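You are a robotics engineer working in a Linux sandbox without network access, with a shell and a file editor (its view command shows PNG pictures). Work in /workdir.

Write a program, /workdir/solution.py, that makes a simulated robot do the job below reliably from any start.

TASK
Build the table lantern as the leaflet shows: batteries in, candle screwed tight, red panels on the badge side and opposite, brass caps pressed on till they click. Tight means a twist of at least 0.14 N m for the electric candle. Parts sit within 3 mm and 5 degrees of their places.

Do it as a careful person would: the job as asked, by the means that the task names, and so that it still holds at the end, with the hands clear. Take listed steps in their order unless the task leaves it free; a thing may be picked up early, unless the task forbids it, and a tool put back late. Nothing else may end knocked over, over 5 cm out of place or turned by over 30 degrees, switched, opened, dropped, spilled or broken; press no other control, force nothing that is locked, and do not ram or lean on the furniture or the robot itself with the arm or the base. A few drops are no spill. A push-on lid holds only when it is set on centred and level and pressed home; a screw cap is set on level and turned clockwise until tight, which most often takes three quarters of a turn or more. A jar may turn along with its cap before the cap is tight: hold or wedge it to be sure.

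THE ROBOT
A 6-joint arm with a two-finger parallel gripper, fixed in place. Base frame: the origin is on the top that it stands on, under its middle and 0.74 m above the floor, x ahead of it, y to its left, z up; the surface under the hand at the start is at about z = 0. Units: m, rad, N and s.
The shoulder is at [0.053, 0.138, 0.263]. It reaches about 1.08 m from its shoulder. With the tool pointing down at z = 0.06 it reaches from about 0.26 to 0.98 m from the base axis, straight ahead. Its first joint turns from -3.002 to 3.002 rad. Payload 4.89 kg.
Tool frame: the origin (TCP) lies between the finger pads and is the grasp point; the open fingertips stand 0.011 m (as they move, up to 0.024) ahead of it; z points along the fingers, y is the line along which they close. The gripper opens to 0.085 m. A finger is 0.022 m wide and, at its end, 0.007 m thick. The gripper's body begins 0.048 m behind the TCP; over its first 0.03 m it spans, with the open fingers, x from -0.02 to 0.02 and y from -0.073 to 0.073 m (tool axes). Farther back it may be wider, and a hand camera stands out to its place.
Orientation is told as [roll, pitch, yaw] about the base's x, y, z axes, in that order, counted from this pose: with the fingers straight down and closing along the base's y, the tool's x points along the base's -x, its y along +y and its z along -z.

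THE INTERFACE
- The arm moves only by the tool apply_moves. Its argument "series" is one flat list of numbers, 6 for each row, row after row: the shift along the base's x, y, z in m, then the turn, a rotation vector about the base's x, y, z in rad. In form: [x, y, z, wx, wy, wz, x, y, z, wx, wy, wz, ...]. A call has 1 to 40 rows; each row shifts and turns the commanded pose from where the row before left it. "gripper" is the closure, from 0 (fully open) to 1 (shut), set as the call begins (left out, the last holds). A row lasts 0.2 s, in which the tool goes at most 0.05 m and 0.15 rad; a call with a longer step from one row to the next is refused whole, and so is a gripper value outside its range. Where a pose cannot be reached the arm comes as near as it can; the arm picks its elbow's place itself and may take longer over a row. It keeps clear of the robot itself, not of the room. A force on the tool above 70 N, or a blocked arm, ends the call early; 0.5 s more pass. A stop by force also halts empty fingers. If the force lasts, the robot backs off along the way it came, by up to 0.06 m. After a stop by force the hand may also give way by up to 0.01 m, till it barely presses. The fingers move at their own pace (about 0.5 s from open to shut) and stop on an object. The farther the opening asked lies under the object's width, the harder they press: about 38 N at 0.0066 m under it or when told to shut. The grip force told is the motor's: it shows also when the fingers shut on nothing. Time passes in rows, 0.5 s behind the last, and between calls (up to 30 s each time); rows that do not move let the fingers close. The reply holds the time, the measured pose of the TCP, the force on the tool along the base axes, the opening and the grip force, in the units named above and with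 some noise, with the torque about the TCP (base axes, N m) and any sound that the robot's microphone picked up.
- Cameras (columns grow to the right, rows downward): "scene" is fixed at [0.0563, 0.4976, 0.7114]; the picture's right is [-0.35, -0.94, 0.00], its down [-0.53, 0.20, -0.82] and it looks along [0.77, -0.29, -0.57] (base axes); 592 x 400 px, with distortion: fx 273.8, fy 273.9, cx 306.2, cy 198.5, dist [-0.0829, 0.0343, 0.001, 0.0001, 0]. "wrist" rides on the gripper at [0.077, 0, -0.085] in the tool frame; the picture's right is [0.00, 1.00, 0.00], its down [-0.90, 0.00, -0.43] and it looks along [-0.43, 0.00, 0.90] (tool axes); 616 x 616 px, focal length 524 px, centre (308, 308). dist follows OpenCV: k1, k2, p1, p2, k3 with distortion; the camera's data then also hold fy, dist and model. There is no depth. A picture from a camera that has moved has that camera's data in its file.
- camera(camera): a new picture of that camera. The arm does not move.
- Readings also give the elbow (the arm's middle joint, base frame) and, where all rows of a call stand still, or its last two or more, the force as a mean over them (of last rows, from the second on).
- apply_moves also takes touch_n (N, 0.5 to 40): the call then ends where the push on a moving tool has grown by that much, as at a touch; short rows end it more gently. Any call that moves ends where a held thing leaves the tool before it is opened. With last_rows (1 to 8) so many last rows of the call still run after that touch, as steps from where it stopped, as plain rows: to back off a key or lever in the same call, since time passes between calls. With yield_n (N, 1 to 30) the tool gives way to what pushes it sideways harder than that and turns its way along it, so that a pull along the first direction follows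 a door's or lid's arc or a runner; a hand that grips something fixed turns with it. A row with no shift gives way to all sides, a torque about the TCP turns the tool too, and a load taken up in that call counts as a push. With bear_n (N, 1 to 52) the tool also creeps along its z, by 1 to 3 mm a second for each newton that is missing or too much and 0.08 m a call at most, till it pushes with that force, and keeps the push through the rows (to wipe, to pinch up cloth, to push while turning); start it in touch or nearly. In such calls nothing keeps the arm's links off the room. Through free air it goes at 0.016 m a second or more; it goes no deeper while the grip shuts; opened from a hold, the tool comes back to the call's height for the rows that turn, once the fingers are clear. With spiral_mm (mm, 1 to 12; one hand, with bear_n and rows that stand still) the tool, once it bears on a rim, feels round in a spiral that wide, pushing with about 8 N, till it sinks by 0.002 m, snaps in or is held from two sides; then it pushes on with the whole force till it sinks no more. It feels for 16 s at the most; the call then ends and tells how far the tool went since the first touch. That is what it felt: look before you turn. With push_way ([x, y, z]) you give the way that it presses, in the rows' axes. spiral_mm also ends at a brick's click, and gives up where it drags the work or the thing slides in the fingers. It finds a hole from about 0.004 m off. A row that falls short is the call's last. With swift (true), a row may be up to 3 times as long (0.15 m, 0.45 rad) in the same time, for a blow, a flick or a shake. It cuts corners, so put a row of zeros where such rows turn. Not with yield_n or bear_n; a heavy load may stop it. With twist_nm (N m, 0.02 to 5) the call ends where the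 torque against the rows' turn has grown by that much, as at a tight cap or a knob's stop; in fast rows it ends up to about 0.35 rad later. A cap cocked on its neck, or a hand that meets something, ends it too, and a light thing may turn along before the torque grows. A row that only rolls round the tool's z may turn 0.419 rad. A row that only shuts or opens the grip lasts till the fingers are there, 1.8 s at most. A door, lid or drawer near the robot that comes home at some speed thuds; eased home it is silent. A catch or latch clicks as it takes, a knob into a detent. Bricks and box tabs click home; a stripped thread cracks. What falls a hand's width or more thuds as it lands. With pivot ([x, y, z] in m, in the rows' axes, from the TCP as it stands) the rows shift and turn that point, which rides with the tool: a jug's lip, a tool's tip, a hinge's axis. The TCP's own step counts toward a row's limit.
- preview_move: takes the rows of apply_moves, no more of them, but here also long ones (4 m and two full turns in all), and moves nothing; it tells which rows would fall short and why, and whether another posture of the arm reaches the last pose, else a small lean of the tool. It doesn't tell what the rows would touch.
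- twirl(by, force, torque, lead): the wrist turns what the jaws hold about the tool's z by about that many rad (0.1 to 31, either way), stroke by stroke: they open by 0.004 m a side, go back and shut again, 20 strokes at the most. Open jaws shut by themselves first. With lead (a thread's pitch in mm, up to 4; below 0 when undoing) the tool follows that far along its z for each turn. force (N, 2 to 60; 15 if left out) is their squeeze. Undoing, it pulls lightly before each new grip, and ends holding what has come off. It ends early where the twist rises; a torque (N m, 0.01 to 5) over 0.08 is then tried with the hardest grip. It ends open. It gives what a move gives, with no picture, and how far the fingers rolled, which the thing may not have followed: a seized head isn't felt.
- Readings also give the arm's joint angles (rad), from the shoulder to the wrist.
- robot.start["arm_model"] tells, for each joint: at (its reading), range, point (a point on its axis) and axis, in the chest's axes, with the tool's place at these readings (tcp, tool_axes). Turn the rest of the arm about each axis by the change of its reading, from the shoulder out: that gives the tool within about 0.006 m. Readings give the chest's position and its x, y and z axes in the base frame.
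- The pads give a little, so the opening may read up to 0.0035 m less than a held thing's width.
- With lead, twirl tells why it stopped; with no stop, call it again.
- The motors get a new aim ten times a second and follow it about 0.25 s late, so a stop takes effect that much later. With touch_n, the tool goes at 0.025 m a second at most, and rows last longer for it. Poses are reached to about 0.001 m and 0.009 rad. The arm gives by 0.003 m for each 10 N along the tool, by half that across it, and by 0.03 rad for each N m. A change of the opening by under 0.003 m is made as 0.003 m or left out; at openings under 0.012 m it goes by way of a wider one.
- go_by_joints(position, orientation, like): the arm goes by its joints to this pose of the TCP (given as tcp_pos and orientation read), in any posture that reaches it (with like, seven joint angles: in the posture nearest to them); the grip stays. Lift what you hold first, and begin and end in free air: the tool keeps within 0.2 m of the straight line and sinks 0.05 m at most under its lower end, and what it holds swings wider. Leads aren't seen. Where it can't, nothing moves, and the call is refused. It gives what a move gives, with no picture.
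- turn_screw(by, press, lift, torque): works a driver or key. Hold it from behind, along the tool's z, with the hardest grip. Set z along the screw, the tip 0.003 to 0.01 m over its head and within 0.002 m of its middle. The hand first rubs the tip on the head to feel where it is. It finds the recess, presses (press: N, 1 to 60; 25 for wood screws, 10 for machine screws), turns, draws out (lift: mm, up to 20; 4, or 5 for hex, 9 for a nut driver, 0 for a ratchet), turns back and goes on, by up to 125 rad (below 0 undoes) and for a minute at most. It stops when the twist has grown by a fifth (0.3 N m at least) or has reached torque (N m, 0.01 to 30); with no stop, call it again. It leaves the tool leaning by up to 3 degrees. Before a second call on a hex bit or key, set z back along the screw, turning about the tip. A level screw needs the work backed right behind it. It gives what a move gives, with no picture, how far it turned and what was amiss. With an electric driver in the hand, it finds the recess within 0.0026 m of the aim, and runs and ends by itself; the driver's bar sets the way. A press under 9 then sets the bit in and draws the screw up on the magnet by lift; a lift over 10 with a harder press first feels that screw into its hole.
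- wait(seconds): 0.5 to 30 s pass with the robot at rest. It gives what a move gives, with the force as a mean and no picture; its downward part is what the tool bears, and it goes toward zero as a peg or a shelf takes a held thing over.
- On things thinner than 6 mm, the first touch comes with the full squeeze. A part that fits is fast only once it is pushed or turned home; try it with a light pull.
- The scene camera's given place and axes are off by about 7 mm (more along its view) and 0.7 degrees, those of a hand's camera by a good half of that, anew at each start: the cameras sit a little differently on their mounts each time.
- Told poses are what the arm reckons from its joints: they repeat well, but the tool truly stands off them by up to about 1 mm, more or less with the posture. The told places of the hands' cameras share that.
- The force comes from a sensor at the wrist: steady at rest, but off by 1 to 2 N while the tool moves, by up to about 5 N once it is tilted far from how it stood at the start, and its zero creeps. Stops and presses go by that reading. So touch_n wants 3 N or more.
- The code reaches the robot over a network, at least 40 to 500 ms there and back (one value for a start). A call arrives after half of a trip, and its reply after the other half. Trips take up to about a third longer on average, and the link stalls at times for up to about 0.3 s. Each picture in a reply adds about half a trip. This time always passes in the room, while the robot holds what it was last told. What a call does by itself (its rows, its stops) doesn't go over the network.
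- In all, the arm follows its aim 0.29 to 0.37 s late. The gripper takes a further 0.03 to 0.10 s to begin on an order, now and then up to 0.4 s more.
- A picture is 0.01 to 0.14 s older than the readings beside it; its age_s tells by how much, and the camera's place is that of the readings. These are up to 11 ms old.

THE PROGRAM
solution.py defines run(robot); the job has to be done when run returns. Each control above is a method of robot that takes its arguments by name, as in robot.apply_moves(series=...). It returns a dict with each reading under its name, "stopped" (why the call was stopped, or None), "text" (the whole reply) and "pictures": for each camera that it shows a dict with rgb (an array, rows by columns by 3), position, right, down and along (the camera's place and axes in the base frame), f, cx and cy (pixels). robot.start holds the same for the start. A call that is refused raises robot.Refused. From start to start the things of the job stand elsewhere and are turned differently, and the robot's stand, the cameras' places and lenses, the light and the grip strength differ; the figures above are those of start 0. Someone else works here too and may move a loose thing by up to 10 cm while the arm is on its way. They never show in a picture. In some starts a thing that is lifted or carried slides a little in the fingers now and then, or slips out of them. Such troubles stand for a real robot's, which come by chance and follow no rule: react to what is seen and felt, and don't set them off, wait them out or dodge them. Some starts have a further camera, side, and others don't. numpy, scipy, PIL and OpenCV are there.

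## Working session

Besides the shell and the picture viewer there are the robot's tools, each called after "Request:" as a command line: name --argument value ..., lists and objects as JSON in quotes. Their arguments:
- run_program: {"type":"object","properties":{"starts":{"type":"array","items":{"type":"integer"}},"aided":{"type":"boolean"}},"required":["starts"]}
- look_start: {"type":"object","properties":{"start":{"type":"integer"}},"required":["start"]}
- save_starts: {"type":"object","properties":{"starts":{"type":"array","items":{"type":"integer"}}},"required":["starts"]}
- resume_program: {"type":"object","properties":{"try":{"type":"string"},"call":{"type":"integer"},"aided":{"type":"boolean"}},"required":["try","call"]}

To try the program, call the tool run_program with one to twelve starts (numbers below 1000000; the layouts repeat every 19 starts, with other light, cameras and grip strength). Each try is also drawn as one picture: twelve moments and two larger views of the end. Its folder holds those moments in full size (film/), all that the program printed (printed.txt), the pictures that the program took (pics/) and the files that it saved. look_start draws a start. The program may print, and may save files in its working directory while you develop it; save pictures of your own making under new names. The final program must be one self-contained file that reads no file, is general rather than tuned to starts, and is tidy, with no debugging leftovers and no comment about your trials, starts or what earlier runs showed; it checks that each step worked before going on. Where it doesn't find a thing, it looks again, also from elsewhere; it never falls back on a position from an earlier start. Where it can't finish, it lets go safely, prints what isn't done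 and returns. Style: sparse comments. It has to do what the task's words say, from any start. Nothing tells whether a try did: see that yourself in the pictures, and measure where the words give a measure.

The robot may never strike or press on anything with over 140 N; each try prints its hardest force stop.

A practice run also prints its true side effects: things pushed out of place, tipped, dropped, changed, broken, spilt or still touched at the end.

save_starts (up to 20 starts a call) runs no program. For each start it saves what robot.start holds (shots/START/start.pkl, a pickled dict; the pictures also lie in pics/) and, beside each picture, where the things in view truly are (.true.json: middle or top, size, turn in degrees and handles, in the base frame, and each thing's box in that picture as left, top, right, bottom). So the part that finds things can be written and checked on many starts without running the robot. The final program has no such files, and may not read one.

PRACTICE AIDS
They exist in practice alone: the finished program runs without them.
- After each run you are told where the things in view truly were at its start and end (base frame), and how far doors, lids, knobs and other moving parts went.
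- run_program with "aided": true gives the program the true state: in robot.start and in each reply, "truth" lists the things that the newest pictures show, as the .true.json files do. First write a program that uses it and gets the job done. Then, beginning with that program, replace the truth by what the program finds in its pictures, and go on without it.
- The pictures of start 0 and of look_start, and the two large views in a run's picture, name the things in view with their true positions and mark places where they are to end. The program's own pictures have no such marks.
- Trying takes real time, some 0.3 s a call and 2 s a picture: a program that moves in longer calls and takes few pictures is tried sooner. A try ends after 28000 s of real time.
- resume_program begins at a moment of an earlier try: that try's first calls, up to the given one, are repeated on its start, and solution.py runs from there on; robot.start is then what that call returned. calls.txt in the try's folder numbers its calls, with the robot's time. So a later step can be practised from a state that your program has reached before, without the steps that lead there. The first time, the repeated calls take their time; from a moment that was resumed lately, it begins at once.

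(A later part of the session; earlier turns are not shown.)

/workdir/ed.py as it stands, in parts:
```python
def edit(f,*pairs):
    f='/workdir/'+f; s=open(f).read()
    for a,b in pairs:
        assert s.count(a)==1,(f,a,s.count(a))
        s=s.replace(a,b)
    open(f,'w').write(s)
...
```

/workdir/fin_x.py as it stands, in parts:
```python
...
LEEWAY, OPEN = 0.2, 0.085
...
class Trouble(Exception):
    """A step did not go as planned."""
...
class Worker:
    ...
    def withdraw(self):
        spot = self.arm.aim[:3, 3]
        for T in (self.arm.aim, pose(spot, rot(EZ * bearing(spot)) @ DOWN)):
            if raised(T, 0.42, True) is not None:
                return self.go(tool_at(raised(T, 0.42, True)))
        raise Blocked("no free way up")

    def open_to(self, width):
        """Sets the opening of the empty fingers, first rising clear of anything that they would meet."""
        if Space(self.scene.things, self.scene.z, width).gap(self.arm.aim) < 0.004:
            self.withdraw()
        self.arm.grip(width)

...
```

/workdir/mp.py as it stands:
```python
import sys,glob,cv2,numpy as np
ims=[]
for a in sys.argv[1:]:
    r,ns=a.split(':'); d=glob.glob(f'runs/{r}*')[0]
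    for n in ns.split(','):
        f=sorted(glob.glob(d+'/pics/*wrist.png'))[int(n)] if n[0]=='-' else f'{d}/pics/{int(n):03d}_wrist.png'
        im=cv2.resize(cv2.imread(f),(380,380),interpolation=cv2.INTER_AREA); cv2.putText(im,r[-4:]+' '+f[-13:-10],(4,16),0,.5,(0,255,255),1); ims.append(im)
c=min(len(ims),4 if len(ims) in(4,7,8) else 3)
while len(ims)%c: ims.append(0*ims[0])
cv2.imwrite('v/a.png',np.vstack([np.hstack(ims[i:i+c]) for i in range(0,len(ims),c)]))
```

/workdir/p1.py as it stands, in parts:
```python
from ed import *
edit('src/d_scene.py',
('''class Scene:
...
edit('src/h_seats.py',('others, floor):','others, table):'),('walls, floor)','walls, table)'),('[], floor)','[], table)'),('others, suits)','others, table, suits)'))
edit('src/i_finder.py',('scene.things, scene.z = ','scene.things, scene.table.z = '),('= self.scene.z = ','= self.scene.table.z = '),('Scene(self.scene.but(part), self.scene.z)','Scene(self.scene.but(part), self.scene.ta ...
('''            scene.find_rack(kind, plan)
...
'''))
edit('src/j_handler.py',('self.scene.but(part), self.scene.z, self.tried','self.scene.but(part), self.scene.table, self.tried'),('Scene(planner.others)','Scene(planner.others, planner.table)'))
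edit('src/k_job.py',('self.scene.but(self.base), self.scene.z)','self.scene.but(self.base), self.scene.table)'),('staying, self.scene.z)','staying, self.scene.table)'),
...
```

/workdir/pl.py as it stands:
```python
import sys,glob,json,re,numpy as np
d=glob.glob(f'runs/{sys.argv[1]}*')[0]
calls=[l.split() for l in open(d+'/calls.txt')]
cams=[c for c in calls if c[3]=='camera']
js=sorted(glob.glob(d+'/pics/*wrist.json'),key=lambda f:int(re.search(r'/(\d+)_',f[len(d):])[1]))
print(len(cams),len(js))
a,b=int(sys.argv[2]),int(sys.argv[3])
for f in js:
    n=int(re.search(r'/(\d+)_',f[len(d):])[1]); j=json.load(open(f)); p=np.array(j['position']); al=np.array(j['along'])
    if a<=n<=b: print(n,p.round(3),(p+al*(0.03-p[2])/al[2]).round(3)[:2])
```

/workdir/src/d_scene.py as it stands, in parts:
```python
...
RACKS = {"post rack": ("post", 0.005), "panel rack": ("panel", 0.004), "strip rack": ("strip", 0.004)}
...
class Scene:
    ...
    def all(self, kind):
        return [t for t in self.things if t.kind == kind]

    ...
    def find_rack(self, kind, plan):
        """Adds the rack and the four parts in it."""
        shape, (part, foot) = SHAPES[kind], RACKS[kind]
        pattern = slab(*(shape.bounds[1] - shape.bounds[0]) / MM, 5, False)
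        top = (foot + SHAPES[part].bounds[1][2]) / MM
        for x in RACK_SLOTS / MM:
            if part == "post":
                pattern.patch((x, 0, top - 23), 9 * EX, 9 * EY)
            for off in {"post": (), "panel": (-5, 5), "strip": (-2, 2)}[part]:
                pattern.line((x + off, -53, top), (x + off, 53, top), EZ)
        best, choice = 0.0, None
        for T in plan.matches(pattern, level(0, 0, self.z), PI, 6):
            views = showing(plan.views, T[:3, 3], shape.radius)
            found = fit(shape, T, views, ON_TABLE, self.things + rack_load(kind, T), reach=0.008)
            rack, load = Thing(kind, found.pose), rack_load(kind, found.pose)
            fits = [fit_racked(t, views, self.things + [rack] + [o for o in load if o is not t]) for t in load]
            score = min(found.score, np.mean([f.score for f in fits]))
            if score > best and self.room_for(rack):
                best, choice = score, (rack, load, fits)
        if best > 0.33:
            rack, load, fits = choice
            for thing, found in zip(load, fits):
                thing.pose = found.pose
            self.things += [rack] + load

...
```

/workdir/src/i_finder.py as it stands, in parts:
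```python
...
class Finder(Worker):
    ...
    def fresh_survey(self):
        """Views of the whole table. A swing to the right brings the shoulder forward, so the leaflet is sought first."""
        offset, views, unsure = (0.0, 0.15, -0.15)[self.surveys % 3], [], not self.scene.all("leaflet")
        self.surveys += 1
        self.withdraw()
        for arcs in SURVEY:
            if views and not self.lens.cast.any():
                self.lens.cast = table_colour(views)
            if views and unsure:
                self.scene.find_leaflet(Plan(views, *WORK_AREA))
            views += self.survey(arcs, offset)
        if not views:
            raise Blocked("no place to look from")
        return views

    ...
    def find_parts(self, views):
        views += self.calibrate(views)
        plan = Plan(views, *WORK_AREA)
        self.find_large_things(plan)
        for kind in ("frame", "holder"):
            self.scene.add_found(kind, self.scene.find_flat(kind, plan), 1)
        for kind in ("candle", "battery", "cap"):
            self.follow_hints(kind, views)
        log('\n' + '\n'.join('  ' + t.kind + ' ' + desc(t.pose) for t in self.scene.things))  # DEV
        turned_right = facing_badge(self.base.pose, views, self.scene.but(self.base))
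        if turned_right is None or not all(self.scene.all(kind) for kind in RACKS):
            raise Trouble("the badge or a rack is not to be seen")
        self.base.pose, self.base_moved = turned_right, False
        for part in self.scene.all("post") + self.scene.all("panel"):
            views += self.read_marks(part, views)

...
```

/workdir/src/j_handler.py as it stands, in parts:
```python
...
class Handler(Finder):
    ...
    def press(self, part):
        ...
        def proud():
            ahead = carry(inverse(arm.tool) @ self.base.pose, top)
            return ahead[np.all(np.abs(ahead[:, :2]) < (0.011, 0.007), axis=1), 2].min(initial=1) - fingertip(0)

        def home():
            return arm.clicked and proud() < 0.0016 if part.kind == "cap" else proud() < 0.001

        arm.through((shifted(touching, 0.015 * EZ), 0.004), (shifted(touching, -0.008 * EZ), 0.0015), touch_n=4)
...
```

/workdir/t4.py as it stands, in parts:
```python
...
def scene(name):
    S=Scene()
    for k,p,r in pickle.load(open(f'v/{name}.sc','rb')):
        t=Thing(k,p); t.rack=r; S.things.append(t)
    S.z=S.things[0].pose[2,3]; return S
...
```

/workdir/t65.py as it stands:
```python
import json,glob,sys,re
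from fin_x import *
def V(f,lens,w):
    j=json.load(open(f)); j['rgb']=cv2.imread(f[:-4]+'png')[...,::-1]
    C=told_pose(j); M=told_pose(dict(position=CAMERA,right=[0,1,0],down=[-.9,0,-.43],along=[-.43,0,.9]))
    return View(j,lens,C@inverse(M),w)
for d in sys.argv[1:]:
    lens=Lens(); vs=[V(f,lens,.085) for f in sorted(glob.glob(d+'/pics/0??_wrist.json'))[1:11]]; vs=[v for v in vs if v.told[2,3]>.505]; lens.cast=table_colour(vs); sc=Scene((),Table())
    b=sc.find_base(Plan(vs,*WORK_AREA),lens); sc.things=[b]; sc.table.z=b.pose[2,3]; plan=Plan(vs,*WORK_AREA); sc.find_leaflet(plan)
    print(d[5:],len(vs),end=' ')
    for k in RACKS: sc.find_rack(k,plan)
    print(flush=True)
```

```bash
cd /workdir && sed -i 's/\[1:11\]\]; vs=\[v for v in vs if v.told\[2,3\]>.505\]/[1:15]]; k=sum(v.told[2,3]>.505 for v in vs[:10]); vs=vs[:k+4]/' t65.py && python3 t65.py runs/057_start1007 runs/055_start190 runs/052_start171 runs/044_start133 runs/*start152 runs/025_start38; python3 pl.py 057_start1007 0 60; python3 mp.py 057_start1007:$(python3 pl.py 057_start1007 1 34 | awk 'NR>1{printf "%s,",$1}' | cut -d, -f5-10)
```

```text
057_start1007 12 0.68 0.78 0.26 
055_start190 12 0.64 0.72 0.24 
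052_start171 12 0.71 0.78 0.25 
100 101
0 [0.54  0.216 0.438] [0.734 0.215]
3 [0.411 0.107 0.529] [0.413 0.11 ]
6 [0.296 0.282 0.529] [0.297 0.284]
8 [0.438 0.378 0.513] [0.553 0.492]
10 [0.537 0.243 0.512] [0.681 0.318]
13 [0.588 0.083 0.513] [0.748 0.111]
28 [0.236 0.138 0.481] [0.256 0.351]
30 [0.393 0.312 0.48 ] [0.428 0.525]
34 [0.392 0.16  0.529] [0.393 0.162]
36 [0.252 0.315 0.528] [0.252 0.316]
38 [0.378 0.432 0.513] [0.474 0.561]
41 [0.496 0.312 0.513] [0.627 0.407]
43 [0.571 0.163 0.513] [0.724 0.212]
46 [ 0.595 -0.003  0.512] [ 0.758 -0.002]
48 [ 0.568 -0.168  0.512] [ 0.721 -0.219]
50 [ 0.491 -0.316  0.513] [ 0.621 -0.412]
53 [ 0.336 -0.242  0.529] [ 0.337 -0.243]
55 [ 0.424 -0.053  0.529] [ 0.426 -0.052]
58 [0.463 0.162 0.284] [0.54  0.068]
60 [0.65  0.088 0.283] [0.531 0.07 ]Traceback (most recent call last):
  File "/workdir/t65.py", line 8, in <module>
    lens=Lens(); vs=[V(f,lens,.085) for f in sorted(glob.glob(d+'/pics/0??_wrist.json'))[1:15]]; k=sum(v.told[2,3]>.505 for v in vs[:10]); vs=vs[:k+4]; lens.cast=table_colour(vs); sc=Scene((),Table())
                                                                                                                                                                  ~~~~~~~~~~~~^^^^
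  File "/workdir/fin_x.py", line 1011, in table_colour
    logs = np.concatenate([view.logs[:view.size[1] // 2:8, ::8].reshape(-1, 3) for view in views])
ValueError: need at least one array to concatenate
Traceback (most recent call last):
  File "/workdir/mp.py", line 6, in <module>
    f=sorted(glob.glob(d+'/pics/*wrist.png'))[int(n)] if n[0]=='-' else f'{d}/pics/{int(n):03d}_wrist.png'
                                                         ~^^^
IndexError: string index out of range
```

View /workdir/v/a.png

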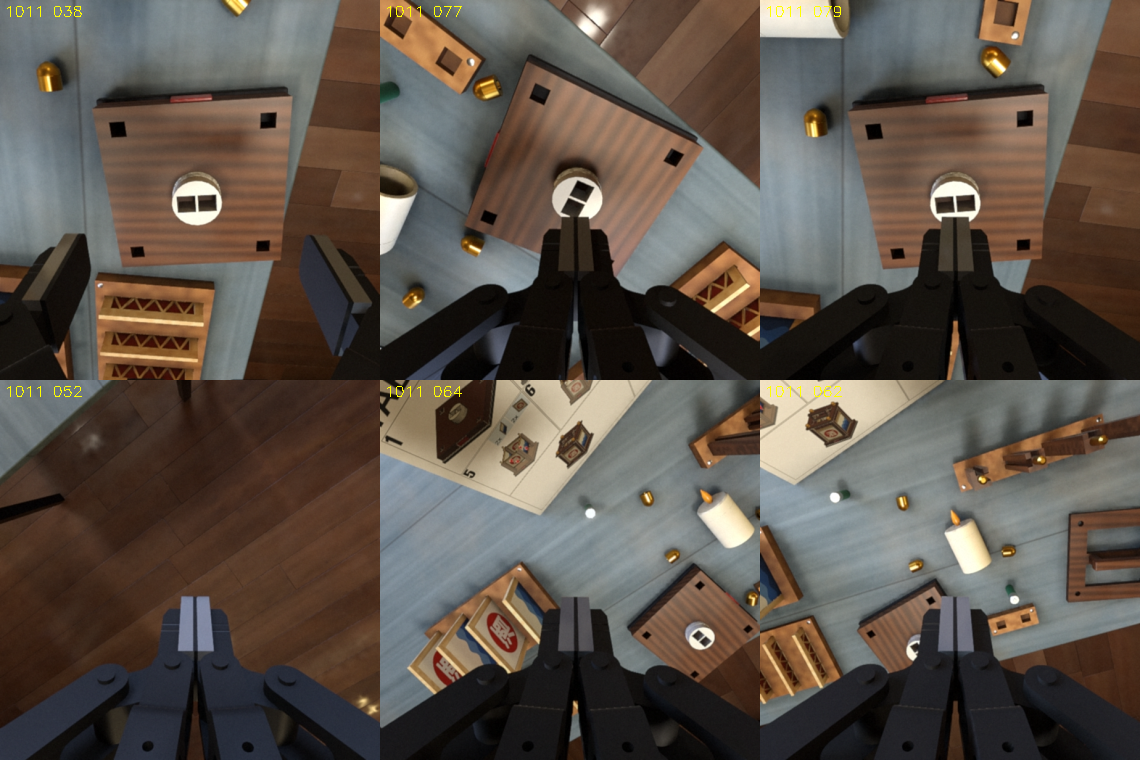

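```bash
cd /workdir && sed -i 's/\[1:15\]\]; k=.*vs=vs\[:k+4\]/[8:18]]/' t65.py && python3 t65.py runs/057_start1007 runs/055_start190 runs/052_start171; cat > e.py <<'E'
from ed import edit
edit('src/i_finder.py',
("""        self.surveys += 1
        self.withdraw()
""","""        self.surveys += 1
        self.withdraw()
        self.open_to(OPEN)
"""),
("""        if turned_right is None or not all(self.scene.all(kind) for kind in RACKS):
            raise Trouble("the badge or a rack is not to be seen")
""","""        unseen = ["badge"] * (turned_right is None) + [kind for kind in RACKS if not self.scene.all(kind)]
        if unseen:
            raise Trouble(f"the {unseen[0]} is not to be seen")
"""))
edit('src/j_handler.py',
("""            return arm.clicked and proud() < 0.0016 if part.kind == "cap" else proud() < 0.001
""","""            if part.kind == "cap":
                return arm.clicked and proud() < 0.0016
            return proud() < (0.0003 if part.kind == "battery" else 0.001)
"""))
edit('src/d_scene.py',("if best > 0.33:","if best > 0.4:"))
E
cat ed.py; python3 e.py; cat src/g_grips.py
```

```text
057_start1007 10 0.66 0.79 0.78 
055_start190 10 0.58 0.7 0.71 
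052_start171 10 0.68 0.79 0.78 
def edit(f,*pairs):
    f='/workdir/'+f; s=open(f).read()
    for a,b in pairs:
        assert s.count(a)==1,(f,a,s.count(a))
        s=s.replace(a,b)
    open(f,'w').write(s)
def swap(f,start,end,new):
    f='/workdir/'+f; s=open(f).read(); a=s.index(start); b=s.index(end,a+1) if end else len(s)
    open(f,'w').write(s[:a]+new+s[b:])


# ---------------------------------------------------------------- choosing grips

ROUND, PLATES = ("battery", "candle", "cap"), ("panel", "strip")
WIDTHS = {"battery": 14, "candle": 48, "cap": 18, "post": 18, "panel": 5, "strip": 5, "frame": 14, "base": 39, "leaflet": 3}
STANDOFF, RETREAT = 0.065, 0.05


class Grip:
    """The tool's pose in a part's frame, with the fingertips so many mm past a point of the part.

    With a skew the fingers meet a plate at that angle, and it settles between them as it is lifted.
    """

    def __init__(self, point, frame, tilt, width, depth, cost, skew=0.0):
        self.least, self.width, self.cost = width * MM, (width + 2 * depth * abs(np.tan(skew))) * MM, cost
        self.skew = skew  # DEV
        self.tool, self.settled = (
            pose(np.array(point) * MM, rot(frame) @ rot(EX * a) @ rot(EY * tilt) @ DOWN) @ pose((depth * MM - fingertip(w)) * EZ)
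            for a, w in ((skew, self.width), (0, self.least)))


def both_ways(*values):
    return [s * v for v in values for s in (1, -1)]


def low_depth(tilt, radius):
    """How far slanted fingertips can go past the axis of a lying part before they meet the table."""
    return (radius - 1.3 - 11 * abs(np.cos(tilt))) / abs(np.sin(tilt))


def grips(thing):
    kind, width, none = thing.kind, WIDTHS[thing.kind], np.zeros(3)
    tilts, slants = [0] + both_ways(0.2, 0.4, 0.6, 0.85), both_ways(0.8, 1.0, 1.2, 1.4, PI / 2, 1.9, 2.3)
    quarters = np.arange(4)[:, None] * PI / 2 * EZ
    if kind == "battery" and thing.upright:
        found = [Grip(41 * EZ, none, t, width, 12 - 8 * abs(t), abs(t)) for t in tilts]
    elif kind == "battery":
        found = [Grip(40 * EZ, none, t, width, low_depth(t, 7), abs(t - 0.9) / 2) for t in slants[2:]]
    elif kind == "candle" and thing.upright:
        found = [Grip(52 * EZ, none, t, width, 16, abs(t)) for t in tilts]
    elif kind == "candle":
        found = [Grip(44 * EZ, none, t, width, depth, abs(t - 0.7) / 3 + (14 - depth) / 20)
                 for t in both_ways(0.6) + slants for depth in (14, 4)]
    elif kind == "cap" and thing.upright:
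        found = [Grip((2 + 11 * abs(np.sin(t))) * EZ, none, t, width, 0, abs(t)) for t in tilts]
    elif kind == "cap":
        found = [Grip(np.interp(abs(t), (0.8, 1.0, 1.6, 1.9), (6.5, 9, 11.5, 6)) * EZ, none, t, width, low_depth(t, 9),
                      abs(abs(t) - 1.15) + 0.6 * (t < 0)) for t in slants]
        found += [Grip(11 * abs(t) * EZ, none, t, width, low_depth(t, 9), abs(t) - 0.3 * np.sign(t)) for t in both_ways(1.2, PI / 2)]
    elif kind == "post":
        found = [Grip(150 * EZ, q, t, width, 19, abs(t)) for q in quarters for t in tilts if thing.upright]
    elif kind == "base":
        found = [Grip(45 * EZ, k * PI / 4 * EZ, t, width, 7 - 10 * abs(t), abs(t)) for k in range(8) for t in tilts[:5]]
    elif kind == "leaflet":
        found = [Grip((aside, 149, 264), rotvec(rot(-EX * PI / 6) @ rot(q)), t, width, 22, 3 * t * t + abs(aside) / 100)
                 for q in quarters[::2] for t in tilts for aside in [0] + both_ways(60, 120)]
    else:
        height, *depths = {"panel": (102, 21, 10), "strip": (30, 13, 8), "frame": (45, 18, 14)}[kind]
        found = [Grip((aside, 0, height), q, t, width, depth, abs(t) + abs(aside) / 40 + shallow / 4)
                 for q in quarters[::2] for t in tilts for aside in (0, -18, 18) for shallow, depth in enumerate(depths)]
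    if kind in PLATES and thing.astray:
        size = np.ptp(thing.shape.bounds, axis=0) / MM
        found += edge_grips(size / 2 * EZ, np.eye(3), *size)
    return sorted(found, key=lambda grip: grip.cost)


def edge_grips(centre, axes, length, thickness, height):
    """Grips on the faces of a plate that lies in the x-z plane of these axes, from any of its edges."""
    found = []
    for k, half in itertools.product(range(4), (0, PI)):
        frame = axes @ rot(EY * k * PI / 2) @ rot(EZ * half)
        along, out = (height, length) if k % 2 else (length, height)
        for aside in [0] + both_ways(20, 38) if along > 100 else [0]:
            edge, cost = centre + frame @ (aside, 0, out / 2), 1 + abs(aside) / 200
            found += [Grip(edge - 9 * frame[:, 2], rotvec(frame), t, thickness, 7, cost + abs(t) / 4)
                      for t in [0] + both_ways(0.4, 0.8, 1.05)]
            found += [Grip(edge - depth / np.cos(skew) * frame[:, 2], rotvec(frame), 0, thickness, depth,
                           cost + 2 * abs(skew) + 2 / depth, skew) for skew in both_ways(0.25, 0.5, 0.7) for depth in (7, 4)]
    return found


def rough_grips(thing):
    """Grips that won't do for seating a part but are good enough to put it down elsewhere."""
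    kind, slants, found = thing.kind, both_ways(0.8, 1.0, 1.2, PI / 2, 1.9, 2.1, 2.3), []
    if kind == "cap" and not thing.upright:
        found = [Grip(9 * EZ, EX * yaw, t, 8.9 + 12.2 * abs(np.sin(yaw)) + 8.9 * np.cos(yaw), low_depth(t, 9), 2 + abs(np.cos(t)))
                 for yaw in [PI / 2] + both_ways(1.15, 0.75, 0.35) for t in slants]
    elif kind == "post" and thing.astray:
        for z, roll, t in itertools.product((36, 60, 85, 110, 135, 158), np.arange(16) * PI / 8, slants):
            width = 18 * (abs(np.cos(roll)) + abs(np.sin(roll)))
            found.append(Grip(z * EZ, roll * EZ, t, width, low_depth(t, 9), width / 9 + abs(z - 105) / 100))
    elif kind == "strip" and thing.astray:
        for aside, roll, t in itertools.product([0] + both_ways(20, 42), [0] + both_ways(0.25, 0.5), slants):
            width, rise = 37 * np.cos(roll) + 5 * abs(np.sin(roll)), 18.5 * abs(np.sin(roll))
            found += [Grip((aside, 0, 18.5), EX * (a + roll), t + PI / 2, width, low_depth(t, max(rise + 1, 2.6)),
                           1.5 + abs(aside) / 100 + abs(np.cos(t)) + 3 * abs(roll)) for a in both_ways(PI / 2)]
    elif kind == "frame" and thing.astray:
        found = edge_grips(6 * EZ, rot(EX * PI / 2), 146, 12, 146)
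        found += [Grip((aside, 60 * a, 6), q * EZ, t + PI / 2, 26, low_depth(t, 6), 1 + abs(np.cos(t)) / 2)
                  for aside in (0, -25, 25) for a in (-1, 1) for q in (0, PI) for t in slants]
    return sorted(found, key=lambda grip: grip.cost)


def likes(kind, T):
    """The poses in which a part looks and fits as in this one."""
    if kind in ROUND and abs(T[2, 2]) < 0.5:
        across = unit(np.cross(T[:3, 2], EZ))
        T = pose(T[:3, 3], np.c_[np.cross(across, T[:3, 2]), across, T[:3, 2]])
        return [T @ turned(EZ, half + roll) for half in (0, PI) for roll in ((0, -0.3, 0.3) if kind == "candle" else (0,))]
    count = 24 if kind in ROUND else 1 if kind == "post" else 2
    return [T @ turned(EZ, 2 * PI * k / count) for k in range(count)]


def backed(T, distance):
    return shifted(T, -distance * T[:3, 2])


def awkwardness(space, T, *others):
    """Grows as the room between T and the other poses gets tight or the arm nears the ends of its reach."""
    gap = space.gap(T)
    for other in others:
        gap = min(gap, space.gap(T, other)) if gap > 0.0008 else gap
    if gap <= 0.0008:
        return np.inf
    q = joints_for(T)
    return 100 * max(0.006 - gap, 0) + np.maximum(0.25 - np.minimum(q - JOINT_LOW, JOINT_HIGH - q), 0).sum()


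class Move:
    """A way to take a part: the grip, the part's pose as gripped, the opening to come with and any place to put it down."""

    def __init__(self, cost, grip, start, opening):
        self.cost, self.grip, self.start, self.opening = cost, grip, start, opening
        self.tool, self.end = start @ grip.tool, None


class Stroke:
    """A way to move a part with the fingertips: touch it along a direction, bear on it and follow these poses."""

    def __init__(self, opening, direction, poses):
        self.opening, self.direction, self.poses, self.tool = opening, direction, poses, poses[0]
        self.approach = [shifted(self.tool, up * EZ - 0.02 * direction) for up in (0.04, 0)]


class Planner:
    """Chooses how to take a part so that it can also be put where it has to go."""

    def __init__(self, part, others, table, tried=()):
        self.part, self.others, self.table, self.floor, self.tried = part, others, table, table.z, tried
        self.grips, self.rough = grips(part), rough_grips(part)
        self.taking_here = functools.cache(functools.partial(self.taking, part.pose))

    def around(self):
        return np.concatenate([carry(t.pose, t.shape.cloud) for t in self.others])

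    def room(self, T):
        """The gap between the part at T and the other things."""
        return self.part.shape.distance(carry(inverse(T), self.around)).min()

    def wariness(self, tool):
        """A cost on tool poses that were tried in vain more than once."""
        return max(sum(near(tool, T, 0.01, 0.3) for T in self.tried) - 1, 0)

    def taking(self, T, grip):
        """The move that takes the part at T with this grip, or None."""
        kind, best = self.part.kind, Move(np.inf, grip, T, OPEN)
        if kind not in ROUND and (T @ grip.tool)[2, 2] > min((T @ grip.settled)[2, 2] + 1e-6, -0.2):
            return None
        for spare in (0.016, 0.009):
            space = Space(self.others + [Thing(kind, T)], self.floor, grip.width + spare)
            for P in likes(kind, T) if kind in ROUND else [T]:
                tool = P @ grip.tool
                cost = grip.cost + awkwardness(space, tool, backed(tool, STANDOFF)) + abs(tool[2, 1]) + self.wariness(tool)
                if cost < best.cost and joints_for(shifted(tool, 0.032 * Thing(kind, P).way_up)) is not None:
                    best = Move(cost, grip, P, space.width)
                if best.cost < grip.cost + 0.06:
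                    return best
        return best if best.cost < np.inf else None

    def can_take(self, more_grips=()):
        return any(self.taking_here(grip) for grip in [*self.grips, *more_grips])

    def putting(self, goals, rise, grip_tool, width, slack=0.0):
        """The cost of lowering the part by so much onto the best goal, that goal's index and the part's pose."""
        space, best = Space(self.others, self.floor, width + 0.008, slack=slack), (np.inf, None, None)
        for k, goal in enumerate(goals):
            short_of_click = 0.003 * EZ * (self.part.kind == "cap" and goal[2, 2] > 0.9)
            for P in likes(self.part.kind, goal):
                tool = shifted(P, short_of_click) @ grip_tool
                cost = awkwardness(space, tool, shifted(tool, rise * EZ), backed(tool, RETREAT)) + self.wariness(tool)
                if cost < best[0]:
                    best = (cost, k, P)
                if cost < 0.01:
                    return best
        return best

    def move(self, T, goals, rise, known=None, more_grips=()):
        """The best move from T to any of the goals, or None."""
        best, least, known = None, np.inf, {} if known is None else known
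        taking = self.taking_here if T is self.part.pose else functools.partial(self.taking, T)
        for grip in [*self.grips, *more_grips]:
            move = taking(grip) if grip.cost + known.get(grip, 0) < least else None
            if move and move.cost < least:
                if grip not in known:
                    known[grip] = self.putting(goals, rise, grip.settled, grip.width)[0]
                if move.cost + known[grip] < least:
                    least = move.cost + known[grip]
                    best = Move(least, grip, move.start, move.opening)
        return best

    def clearance(self, points):
        return np.min([t.shape.distance(carry(inverse(t.pose), points)) for t in self.others], axis=0)

    def roominess(self, spots):
        low, high = (self.clearance(spots + height * EZ) for height in (0.01, 0.2))
        return 2 * np.minimum(low, 0.07) + np.minimum(high, 0.18) - 0.3 * np.abs(np.hypot(*spots[:, :2].T) - 0.68)

    def free_spots(self):
        """Roomy spots on the table, the best first."""
        spots, chosen = self.table.spots(0.08), []
        spots = spots[self.clearance(spots + 0.01 * EZ) > self.part.shape.radius + 0.012]
        for spot in spots[np.argsort(-self.roominess(spots))]:
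            if all(np.linalg.norm(spot - other) > 0.09 for other in chosen):
                chosen.append(spot)
        return chosen[:5]

    def walls(self, kinds=RACKS):
        """Frames at the foot of the racks' sides, with y pointing outward, the nearest first."""
        found = []
        for rack, k in itertools.product((t for t in self.others if t.kind in kinds), range(4)):
            along, out = np.roll(rack.shape.bounds[1][:2], k)
            found += [rack.pose @ turned(EZ, k * PI / 2) @ pose((aside, out, 0)) for aside in {0, *both_ways(max(along - 0.03, 0))}]
        return sorted(found, key=lambda wall: np.linalg.norm(carry(wall, 0.06 * EY) - self.part.centre))

    def stands(self, rest):
        """For each free place, the part's poses if it rested there in this way. Panels need a rack's slot."""
        part = self.part
        centred = shifted(rest, -carry(rest, np.mean(part.shape.bounds, axis=0)) * (1, 1, 0))
        loose = Planner(part, [t for t in self.others if t.kind not in RACKS], self.table)
        slots = [t.pose for rack in self.others if rack.kind in RACKS for t in rack_load(rack.kind, rack.pose) if t.kind in PLATES]
        return ([[T] for T in slots if part.kind in PLATES and loose.room(T) > 0.015]
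                + [[level(*spot, yaw) @ centred for yaw in np.arange(12) * PI / 6] for spot in self.free_spots() if part.kind != "panel"])

    def resting_places(self):
        return [T for rest in RESTS[self.part.kind] for poses in self.stands(rest) for T in poses]

    def move_aside(self, T):
        """The best move to this place, or None, also if the part was put there twice in vain."""
        if sum(near(T, P, 0.005, 4) for P in self.tried) > 1:
            return None
        move = self.move(self.part.pose, [T], 0.03, more_grips=self.rough)
        if move:
            move.end = T
        return move

    def detour(self, goals, rise, coming=()):
        """A move to a place from which the part can go to a goal once the coming things stand, or None.

        A fallen flat-sided part may have to be turned upright in several stages.
        """
        part = self.part
        if not (part.kind in ROUND or part.astray) or not self.can_take(self.rough):
            return None
        rests = RESTS[part.kind]
        if part.kind in ROUND:
            rests = [min(rests, key=lambda T: abs(T[2, 2] - part.pose[2, 2]))]
        for stage, (_, alike) in enumerate(itertools.groupby(rests, lambda T: round(T[2, 2]))):
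            resting, alike, known, places = copy.copy(part), list(alike), {}, []
            resting.pose = alike[0]
            later = Planner(resting, [*self.others, *coming], self.table)
            for poses in [poses for rest in alike for poses in later.stands(rest)]:
                onward = [later.move(T, goals, rise, known, later.rough if stage else ()) for T in poses]
                for second in sorted(filter(None, onward), key=lambda move: move.cost):
                    first = self.move_aside(second.start)
                    if first:
                        return first
                    places.append(second.start)
            goals, rise = (goals if stage else []) + places[:24], 0.03
        return None

    def shelving(self, goals, rise):
        """A move that leaves a plate flat on the post rack with its top edge jutting out, or None.

        A panel, held by its faces, is leant on the rack and tips onto it.
        """
        part, known, size = self.part, {}, np.ptp(self.part.shape.bounds, axis=0)
        if part.kind not in PLATES or not part.astray or not self.can_take(self.rough):
            return None
        for k, wall in itertools.product((2, 1, 3), self.walls(["post rack"])):
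            centred = turned(EY, k * PI / 2) @ pose(-size / 2 * EZ)
            flat = wall @ pose((0, -0.006, 0.0285), rot(EX * PI / 2)) @ centred
            leaning = wall @ pose((0, 0.01, 0.001), rot(EX * 0.25)) @ pose(size[0 if k % 2 else 2] / 2 * EZ) @ centred
            end = flat if part.kind == "strip" else leaning
            move = min(self.room(flat), self.room(end)) > -0.001 and self.move_aside(end)
            if move and self.move(flat, goals, rise, known):
                return move
        return None

    def as_it_lies(self, spots):
        """The part's poses on these spots if it were laid down without being righted."""
        part = self.part
        lying = shifted(part.pose, -np.r_[part.centre[:2], carry(part.pose, part.shape.cloud)[:, 2].min()])
        return [level(*spot, yaw) @ lying for spot in spots for yaw in np.arange(12) * PI / 6]

    def removal(self):
        """A move that lays a fallen part in a roomier place, or None."""
        if not self.part.astray or not self.can_take(self.rough):
            return None
        here = self.roominess(np.r_[self.part.centre[:2], self.floor][None])
        spots = [spot for spot in self.free_spots() if self.roominess(spot[None]) > here + 0.02]
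        return next(filter(None, map(self.move_aside, self.as_it_lies(spots))), None)

    def handier(self, goals, rise):
        return self.detour(goals, rise) or self.shelving(goals, rise) or self.removal()

    def first_move(self, goals, rise):
        return self.move(self.part.pose, goals, rise) or self.handier(goals, rise)

    def best_stroke(self, strokes):
        space = Space(self.others, self.floor, strokes[0].opening)
        free = (s for s in sorted(strokes, key=lambda s: self.wariness(s.tool))
                if space.gap(s.tool) > 0.003 and space.gap(s.poses[-1]) > 0.003)
        return next((s for s in free if space.gap(*s.approach, *s.poses, shifted(s.poses[-1], 0.04 * EZ)) > 0.003), None)

    def rake(self, spot, turn=0.0, wanted=lambda spot, turn: True):
        """The stroke that drags the part by its top to this spot and turns it by so much, if it is wanted there."""
        part = self.part
        start = level(*part.centre, heading(part.pose[:3, 0]))
        end = level(*spot[:2], part.centre[2], heading(part.pose[:3, 0]) + turn)
        need = min(self.room(part.pose) - 0.002, 0.003)
        if any(self.room(T @ inverse(start) @ part.pose) < need for T in straight(start, end, 0.012)) or not wanted(spot, turn):
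            return None
        all_round = np.arange(12) * PI / 6
        spread = {"panel": all_round, "strip": both_ways(PI / 2)}.get(part.kind, ())
        for opening, yaws in ((0.05, spread), (0.0, all_round if abs(turn) < 0.25 else ())):
            hands = [pose(np.ptp(part.shape.bounds, axis=0).min() / 2 * EZ, rot(EZ * yaw) @ rot(EY * tilt) @ DOWN)
                     @ pose((-0.011 * np.sign(tilt), 0, -fingertip(opening))) for tilt in [0] + both_ways(0.3, 0.6) for yaw in yaws]
            stroke = hands and self.best_stroke([Stroke(opening, -EZ, [start @ hand, end @ hand]) for hand in hands])
            if stroke:
                return stroke
        return None

    def swing_up(self, wall, length):
        """The stroke that pushes a flat panel against a wall and swings it up until it leans there, or None."""
        tips = [carry(wall, rot(EX * a) @ (0, length, 0.0014) + (0.005 * np.sin(a) + 0.011) * EY)
                for a in np.linspace(0, PI / 2 + 0.1, 15)]
        hands = [pose(fingertip(0) * EZ, wall[:3, :3] @ rot(EZ * yaw) @ DOWN) for yaw in both_ways(PI / 2)]
        return self.best_stroke([Stroke(0.0, -wall[:3, 1], [shifted(hand, tip) for tip in tips]) for hand in hands])

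    def walling(self):
        """The stroke that brings a flat panel to the foot of a wall, or stands it up once it is there, or None."""
        part = self.part
        for wall in self.walls():
            turn, spot = heading(wall[:3, 0]) - heading(part.pose[:3, 0]), carry(wall, 0.062 * EY)
            swing = self.swing_up(wall, (0.112 if abs(wrap(turn, PI)) < PI / 4 else 0.107) - 0.004)
            there = np.linalg.norm(spot - part.centre) < 0.011 and abs(wrap(turn, PI / 2)) < 0.25
            stroke = swing and (swing if there else self.rake(spot, wrap(turn, PI / 2)))
            if stroke and self.table.inset(spot) > 0.04:
                return stroke
        return None

    def handy(self, spot, turn):
        """Whether a strip could be taken if it lay flat on this spot, turned by so much."""
        axes = rot(EZ * (heading(self.part.pose[:3, 0]) + turn))
        tools = [backed(pose(spot + 0.007 * EZ, axes @ rot(EZ * half) @ rot(EY * tilt) @ DOWN), fingertip(0.04))
                 for tilt in [0] + both_ways(0.37) for half in (0, PI)]
        return any(Space(self.others, self.floor, 0.053).gap(T, backed(T, STANDOFF)) > 0.006 for T in tools)

    def stroke(self):
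        """A stroke that brings a fallen part nearer to being taken, or None."""
        part = self.part
        flat = abs(part.pose[2, 1]) > 0.99 and part.centre[2] < self.floor + 0.008
        here = np.r_[part.centre[:2], self.floor]
        spots = np.r_[[here], self.table.spots(min(self.table.inset(here), 0.08))]
        merit = self.roominess(spots) - 0.2 * np.linalg.norm(spots - here, axis=1)
        strokes = (self.rake(spots[k]) for k in np.argsort(-merit) if merit[k] > merit[0] + 0.01)
        if part.kind == "panel" and flat:
            strokes = itertools.chain([self.walling()], strokes)
        elif part.kind == "strip" and not (flat and self.handy(here, 0)):
            ends = itertools.product(spots[np.argsort(-merit)[:300]], [0] + both_ways(0.4, 0.8, 1.2) * bool(flat))
            strokes = itertools.chain((self.rake(*end, self.handy) for end in ends), strokes)
        return next(filter(None, strokes), None)

    def slide(self, T, only=None, margin=0.005):
        """The best move that slides the part over the table to this pose, or None."""
        best, least, way = None, np.inf, [self.part.pose] + straight(self.part.pose, T, 0.008)[::-1]
        for grip in only or self.grips:
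            space, ends = Space(self.others, self.floor, grip.width + 0.024), (self.part.pose @ grip.tool, T @ grip.tool)
            stations = [backed(ends[0], STANDOFF), *ends, backed(ends[1], STANDOFF)]
            if grip.cost < least and space.gap(*stations) > 0.004:
                cost = grip.cost + self.wariness(ends[0]) + 3 * max(-0.3 - joints_for(stations[0])[1], 0)
                if cost < least and all(self.gap_to_part(P, grip, space.width) > margin for P in way):
                    best, least = Move(cost, grip, self.part.pose, space.width), cost
        return best

    def sliding_grips(self):
        return [grip for grip in self.grips if self.slide(self.part.pose, [grip])]

    def slides(self, steps, suits):
        """The suitable poses, the nearest first, that the part can slide to by these shifts and turns in its own frame."""
        part = self.part
        inset, need = min(self.table.inset(part.centre) - 0.01, 0.09), min(self.room(part.pose) - 0.001, 0.008)
        for x, y, yaw in sorted(steps, key=lambda s: np.linalg.norm(np.multiply(s, (1, 1, 0.5 * part.shape.radius)))):
            T = part.pose @ level(x, y, 0, yaw)
            if (self.table.inset(Thing(part.kind, T).centre) > inset and self.room(T) > need and suits(T)
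                    and all(self.room(S) > need for S in straight(part.pose, T, 0.012))):
                yield T

    def gap_to_part(self, T, grip, opening):
        """How near all but the fingers come to the part at T, in this grip and as the arm swings round to it."""
        part, tool = Thing(self.part.kind, T), T @ grip.tool
        postures = joints_for(tool), joints_for(backed(tool, STANDOFF))
        bodies = [None if q is None else body_balls(q, opening, NO_LOAD) for q in postures]
        if any(body is None for body in bodies):
            return -1.0
        balls = np.concatenate(bodies)
        balls = balls[np.linalg.norm(balls[:, :3] - tool[:3, 3], axis=1) > 0.05]
        gaps = part.shape.distance(carry(inverse(T), balls[:, :3])) - balls[:, 3]
        return min(gaps.min(), shoulder_gap(part, min(q[0] for q in postures)))

    def leaflet_aside(self, leaflet, solve):
        """The nearest place at which the leaflet is easy to take again and solve(planner) finds a way, or None."""
        part, rest = self.part, [t for t in self.others if t is not leaflet]
        without, mover = Planner(part, rest, self.table), Planner(leaflet, rest + [part], self.table)
        mover.grips = mover.sliding_grips()
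        moves = [solve(without)]
        if not moves[0]:
            return None
        moves += itertools.islice(filter(None, map(without.taking_here, without.grips + without.rough)), 12)
        bodies = np.array([body_balls(joints_for(move.tool), moves[0].opening, NO_LOAD) for move in moves])

        def makes_way(T):
            gaps = leaflet.shape.distance(carry(inverse(T), bodies[..., :3].reshape(-1, 3))) - bodies[..., 3].ravel()
            return gaps.reshape(len(moves), -1).min(1).max() > 0.015

        steps = itertools.product(np.arange(-15, 16) * 0.03, np.arange(-12, 7) * 0.02, np.arange(-4, 5) * 0.12)
        for T in itertools.islice(mover.slides(steps, makes_way), 60):
            moved = Thing("leaflet", T)
            if (mover.slide(T) and len(Planner(moved, rest, self.table).sliding_grips()) > 7
                    and solve(Planner(part, rest + [moved], self.table))):
                return T
        return None
```

```bash
cd /workdir && cat sl.py | head -30; grep -h 'slipped out' runs/04[3-9]_*/printed.txt runs/05*/printed.txt | sort | uniq -c; python3 pl.py 057_start1006 300 420 | tr '\n' ';' | sed 's/  */ /g'; echo; python3 pl.py 057_start1010 400 560 | tr '\n' ';' | sed 's/  */ /g'
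```

```text
import glob,re,collections
takes=collections.Counter(); out=[]
for f in sorted(glob.glob('runs/0[2-9]*/log.txt')):
    L=open(f).read().split('\n'); kind=None; ev=[]
    for l in L:
        m=re.match(r'\[(\d+) \d+s\] *(.*)',l)
        if not m: continue
        t=m[2]
        if t.startswith('TAKE'): kind=t.split()[1]; tk=t; inj=False
        if t.startswith('gripped') and kind: takes[kind]+=1; w=t.split()[1]
        if t.startswith('INJECTED'): inj=True
        if 'slipped out' in t and not inj: ev.append(f"{kind}@{m[1]}(w{w},c{re.search(r'tilt [0-9.]+ ([0-9.e-]+)',tk)[1]})")
        if t.startswith('SLID '): ev.append(f'slid:{kind}')
    if ev: print(f.split('/')[1],*ev)
print(takes)
      1 setback: the battery slipped out of the fingers
     42 setback: the cap slipped out of the fingers
      3 setback: the frame slipped out of the fingers
     25 setback: the panel slipped out of the fingers
      3 setback: the post slipped out of the fingers
     21 setback: the strip slipped out of the fingers
95 96;303 [ 0.621 -0.262 0.424] [ 0.617 -0.446];311 [ 0.706 -0.485 0.278] [ 0.587 -0.497];317 [ 0.754 -0.281 0.424] [ 0.566 -0.279];325 [ 0.689 -0.492 0.196] [ 0.813 -0.497];331 [ 0.737 -0.245 0.344] [ 0.734 -0.483];345 [ 0.45 -0.57 0.5 ] [ 0.256 -0.455];347 [ 0.346 -0.377 0.499] [ 0.209 -0.197];351 [ 0.763 -0.661 0.233] [ 0.795 -0.664];356 [ 0.868 -0.548 0.372] [ 0.792 -0.666];358 [ 0.61 -0.498 0.302] [ 0.796 -0.666];361 [ 0.763 -0.665 0.233] [ 0.795 -0.664];367 [ 0.68 -0.398 0.39 ] [ 0.738 -0.4 ];375 [ 0.836 -0.604 0.226] [ 0.786 -0.609];381 [ 0.731 -0.282 0.372] [ 0.645 -0.282];388 [ 0.869 -0.549 0.214] [ 0.781 -0.555];395 [ 0.619 -0.264 0.36 ] [ 0.618 -0.422];409 [ 0.271 -0.273 0.499] [ 0.409 -0.448];411 [ 0.248 -0.083 0.499] [ 0.452 -0.172];414 [ 0.726 -0.016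 0.22 ] [0.707 0.072];420 [ 0.676 -0.415 0.371] [ 0.677 -0.253];
102 103;403 [ 0.773 -0.102 0.22 ] [ 0.762 -0.012];411 [ 0.736 -0.341 0.37 ] [ 0.574 -0.316];413 [ 0.735 -0.341 0.38 ] [ 0.569 -0.316];420 [ 0.697 -0.067 0.131] [ 0.78 -0.209];426 [ 0.66 -0.258 0.364] [ 0.455 -0.279];433 [ 0.536 -0.269 0.372] [ 0.698 -0.258];443 [0.865 0.195 0.159] [0.746 0.125];450 [0.909 0.151 0.32 ] [0.771 0.127];452 [0.686 0.232 0.32 ] [0.775 0.128];454 [0.76 0.238 0.254] [0.83 0.159];457 [0.934 0.18 0.254] [0.83 0.159];460 [0.703 0.118 0.16 ] [0.834 0.16 ];466 [ 0.584 -0.447 0.352] [ 0.63 -0.148];472 [ 0.6 -0.3 0.371] [ 0.585 -0.464];483 [ 0.544 -0.201 0.16 ] [ 0.657 -0.123];489 [ 0.68 -0.46 0.353] [ 0.803 -0.182];495 [ 0.749 -0.33 0.372] [ 0.664 -0.469];508 [0.537 0.283 0.159] [0.468 0.163];515 [0.553 0.277 0.32 ] [0.468 0.167];517 [0.334 0.188 0.32 ] [0.472 0.171];519 [0.398 0.216 0.254] [0.503 0.206];521 [0.566 0.292 0.254] [0.504 0.206];524 [0.496 0.073 0.16 ] [0.503 0.21 ];531 [0.491 0.067 0.32 ] [0.502 0.206];533 [0.392 0.283 0.32 ] [0.503 0.203];535 [0.462 0.274 0.254] [0.548 0.21 ];537 [0.646 0.253 0.254] [0.549 0.21 ];541 [0.594 0.086 0.16 ] [0.546 0.214];547 [ 0.7 -0.213 0.352] [ 0.809 -0.497];553 [ 0.735 -0.354 0.372] [ 0.715 -0.193];
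```

```bash
cd /workdir && python3 mp.py 057_start1006:351,356,361 057_start1010:443,508,524; python3 sl.py | tail -32 | cut -c1-200; sed -n 326,340p runs/057_start1006/calls.txt
```

```text
044_start134 slid:frame
044_start135 slid:post slid:post slid:panel slid:panel slid:panel slid:panel slid:panel slid:strip slid:strip slid:frame cap@479(w0.0172,c0.831) cap@513(w0.0172,c0.831)
044_start136 slid:post slid:post slid:frame cap@509(w0.0173,c0.859) cap@536(w0.0173,c0.859)
045_start138 cap@357(w0.0177,c0.814) cap@418(w0.0177,c0.891) cap@445(w0.017,c0.859)
045_start140 slid:panel
046_start142 slid:panel cap@371(w0.0173,c1.15) cap@453(w0.018,c0.65) cap@469(w0.018,c0.15)
046_start143 slid:post
046_start145 slid:panel
046_start146 slid:panel slid:frame
046_start147 slid:panel
047_start149 slid:post slid:post slid:panel
047_start150 slid:post slid:panel strip@345(w0.0048,c0.121) cap@471(w0.0177,c1.14) cap@580(w0.0171,c0.859)
047_start151 slid:panel panel@287(w0.005,c0.0479) slid:panel panel@380(w0.0135,c3.55)
047_start152 cap@434(w0.0179,c0.65)
047_start153 slid:post slid:post
048_start158 slid:strip cap@409(w0.0161,c0.859)
048_start168 frame@348(w0.0139,c0)
048_start169 post@203(w0.018,c0.000234) post@215(w0.018,c3.18) slid:post strip@363(w0.005,c0.436) slid:strip
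048_start170 cap@73(w0.0179,c0.05) slid:panel cap@426(w0.0179,c0.859) cap@442(w0.0179,c0.763) cap@492(w0.0171,c0.859)
052_start172 battery@93(w0.0136,c0) slid:post slid:post
052_start173 slid:strip slid:strip slid:strip slid:strip
052_start174 slid:post slid:strip slid:strip
052_start176 strip@273(w0.0052,c0.427)
053_start177 slid:post slid:panel slid:panel slid:panel slid:panel slid:strip cap@508(w0.0181,c0.52) cap@579(w0.0181,c0.421)
053_start179 cap@78(w0.0224,c2.93) cap@94(w0.0239,c2.36) slid:strip
053_start182 slid:post slid:panel slid:strip cap@401(w0.0179,c0.489)
054_start183 cap@85(w0.0241,c2.49) slid:post
054_start184 strip@292(w0.0048,c0.0291) cap@395(w0.0179,c0.727)
054_start185 slid:post slid:panel slid:panel strip@317(w0.0048,c1.22) slid:strip slid:strip
054_start186 slid:panel slid:panel slid:panel strip@281(w0.0048,c0.371) cap@435(w0.018,c1.07)
055_start190 cap@417(w0.0181,c0.474)
Counter({'cap': 434, 'strip': 409, 'panel': 399, 'post': 373, 'battery': 155, 'candle': 148, 'frame': 70})
326 800.5 s camera
327 806.0 s apply_moves
328 808.7 s apply_moves
329 810.0 s apply_moves
330 811.5 s apply_moves
331 812.9 s apply_moves
332 817.4 s apply_moves
333 817.6 s camera
334 821.6 s apply_moves
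335 822.9 s apply_moves
336 824.8 s apply_moves
337 829.1 s apply_moves
338 830.6 s apply_moves
339 830.6 s camera
340 836.2 s apply_moves
```

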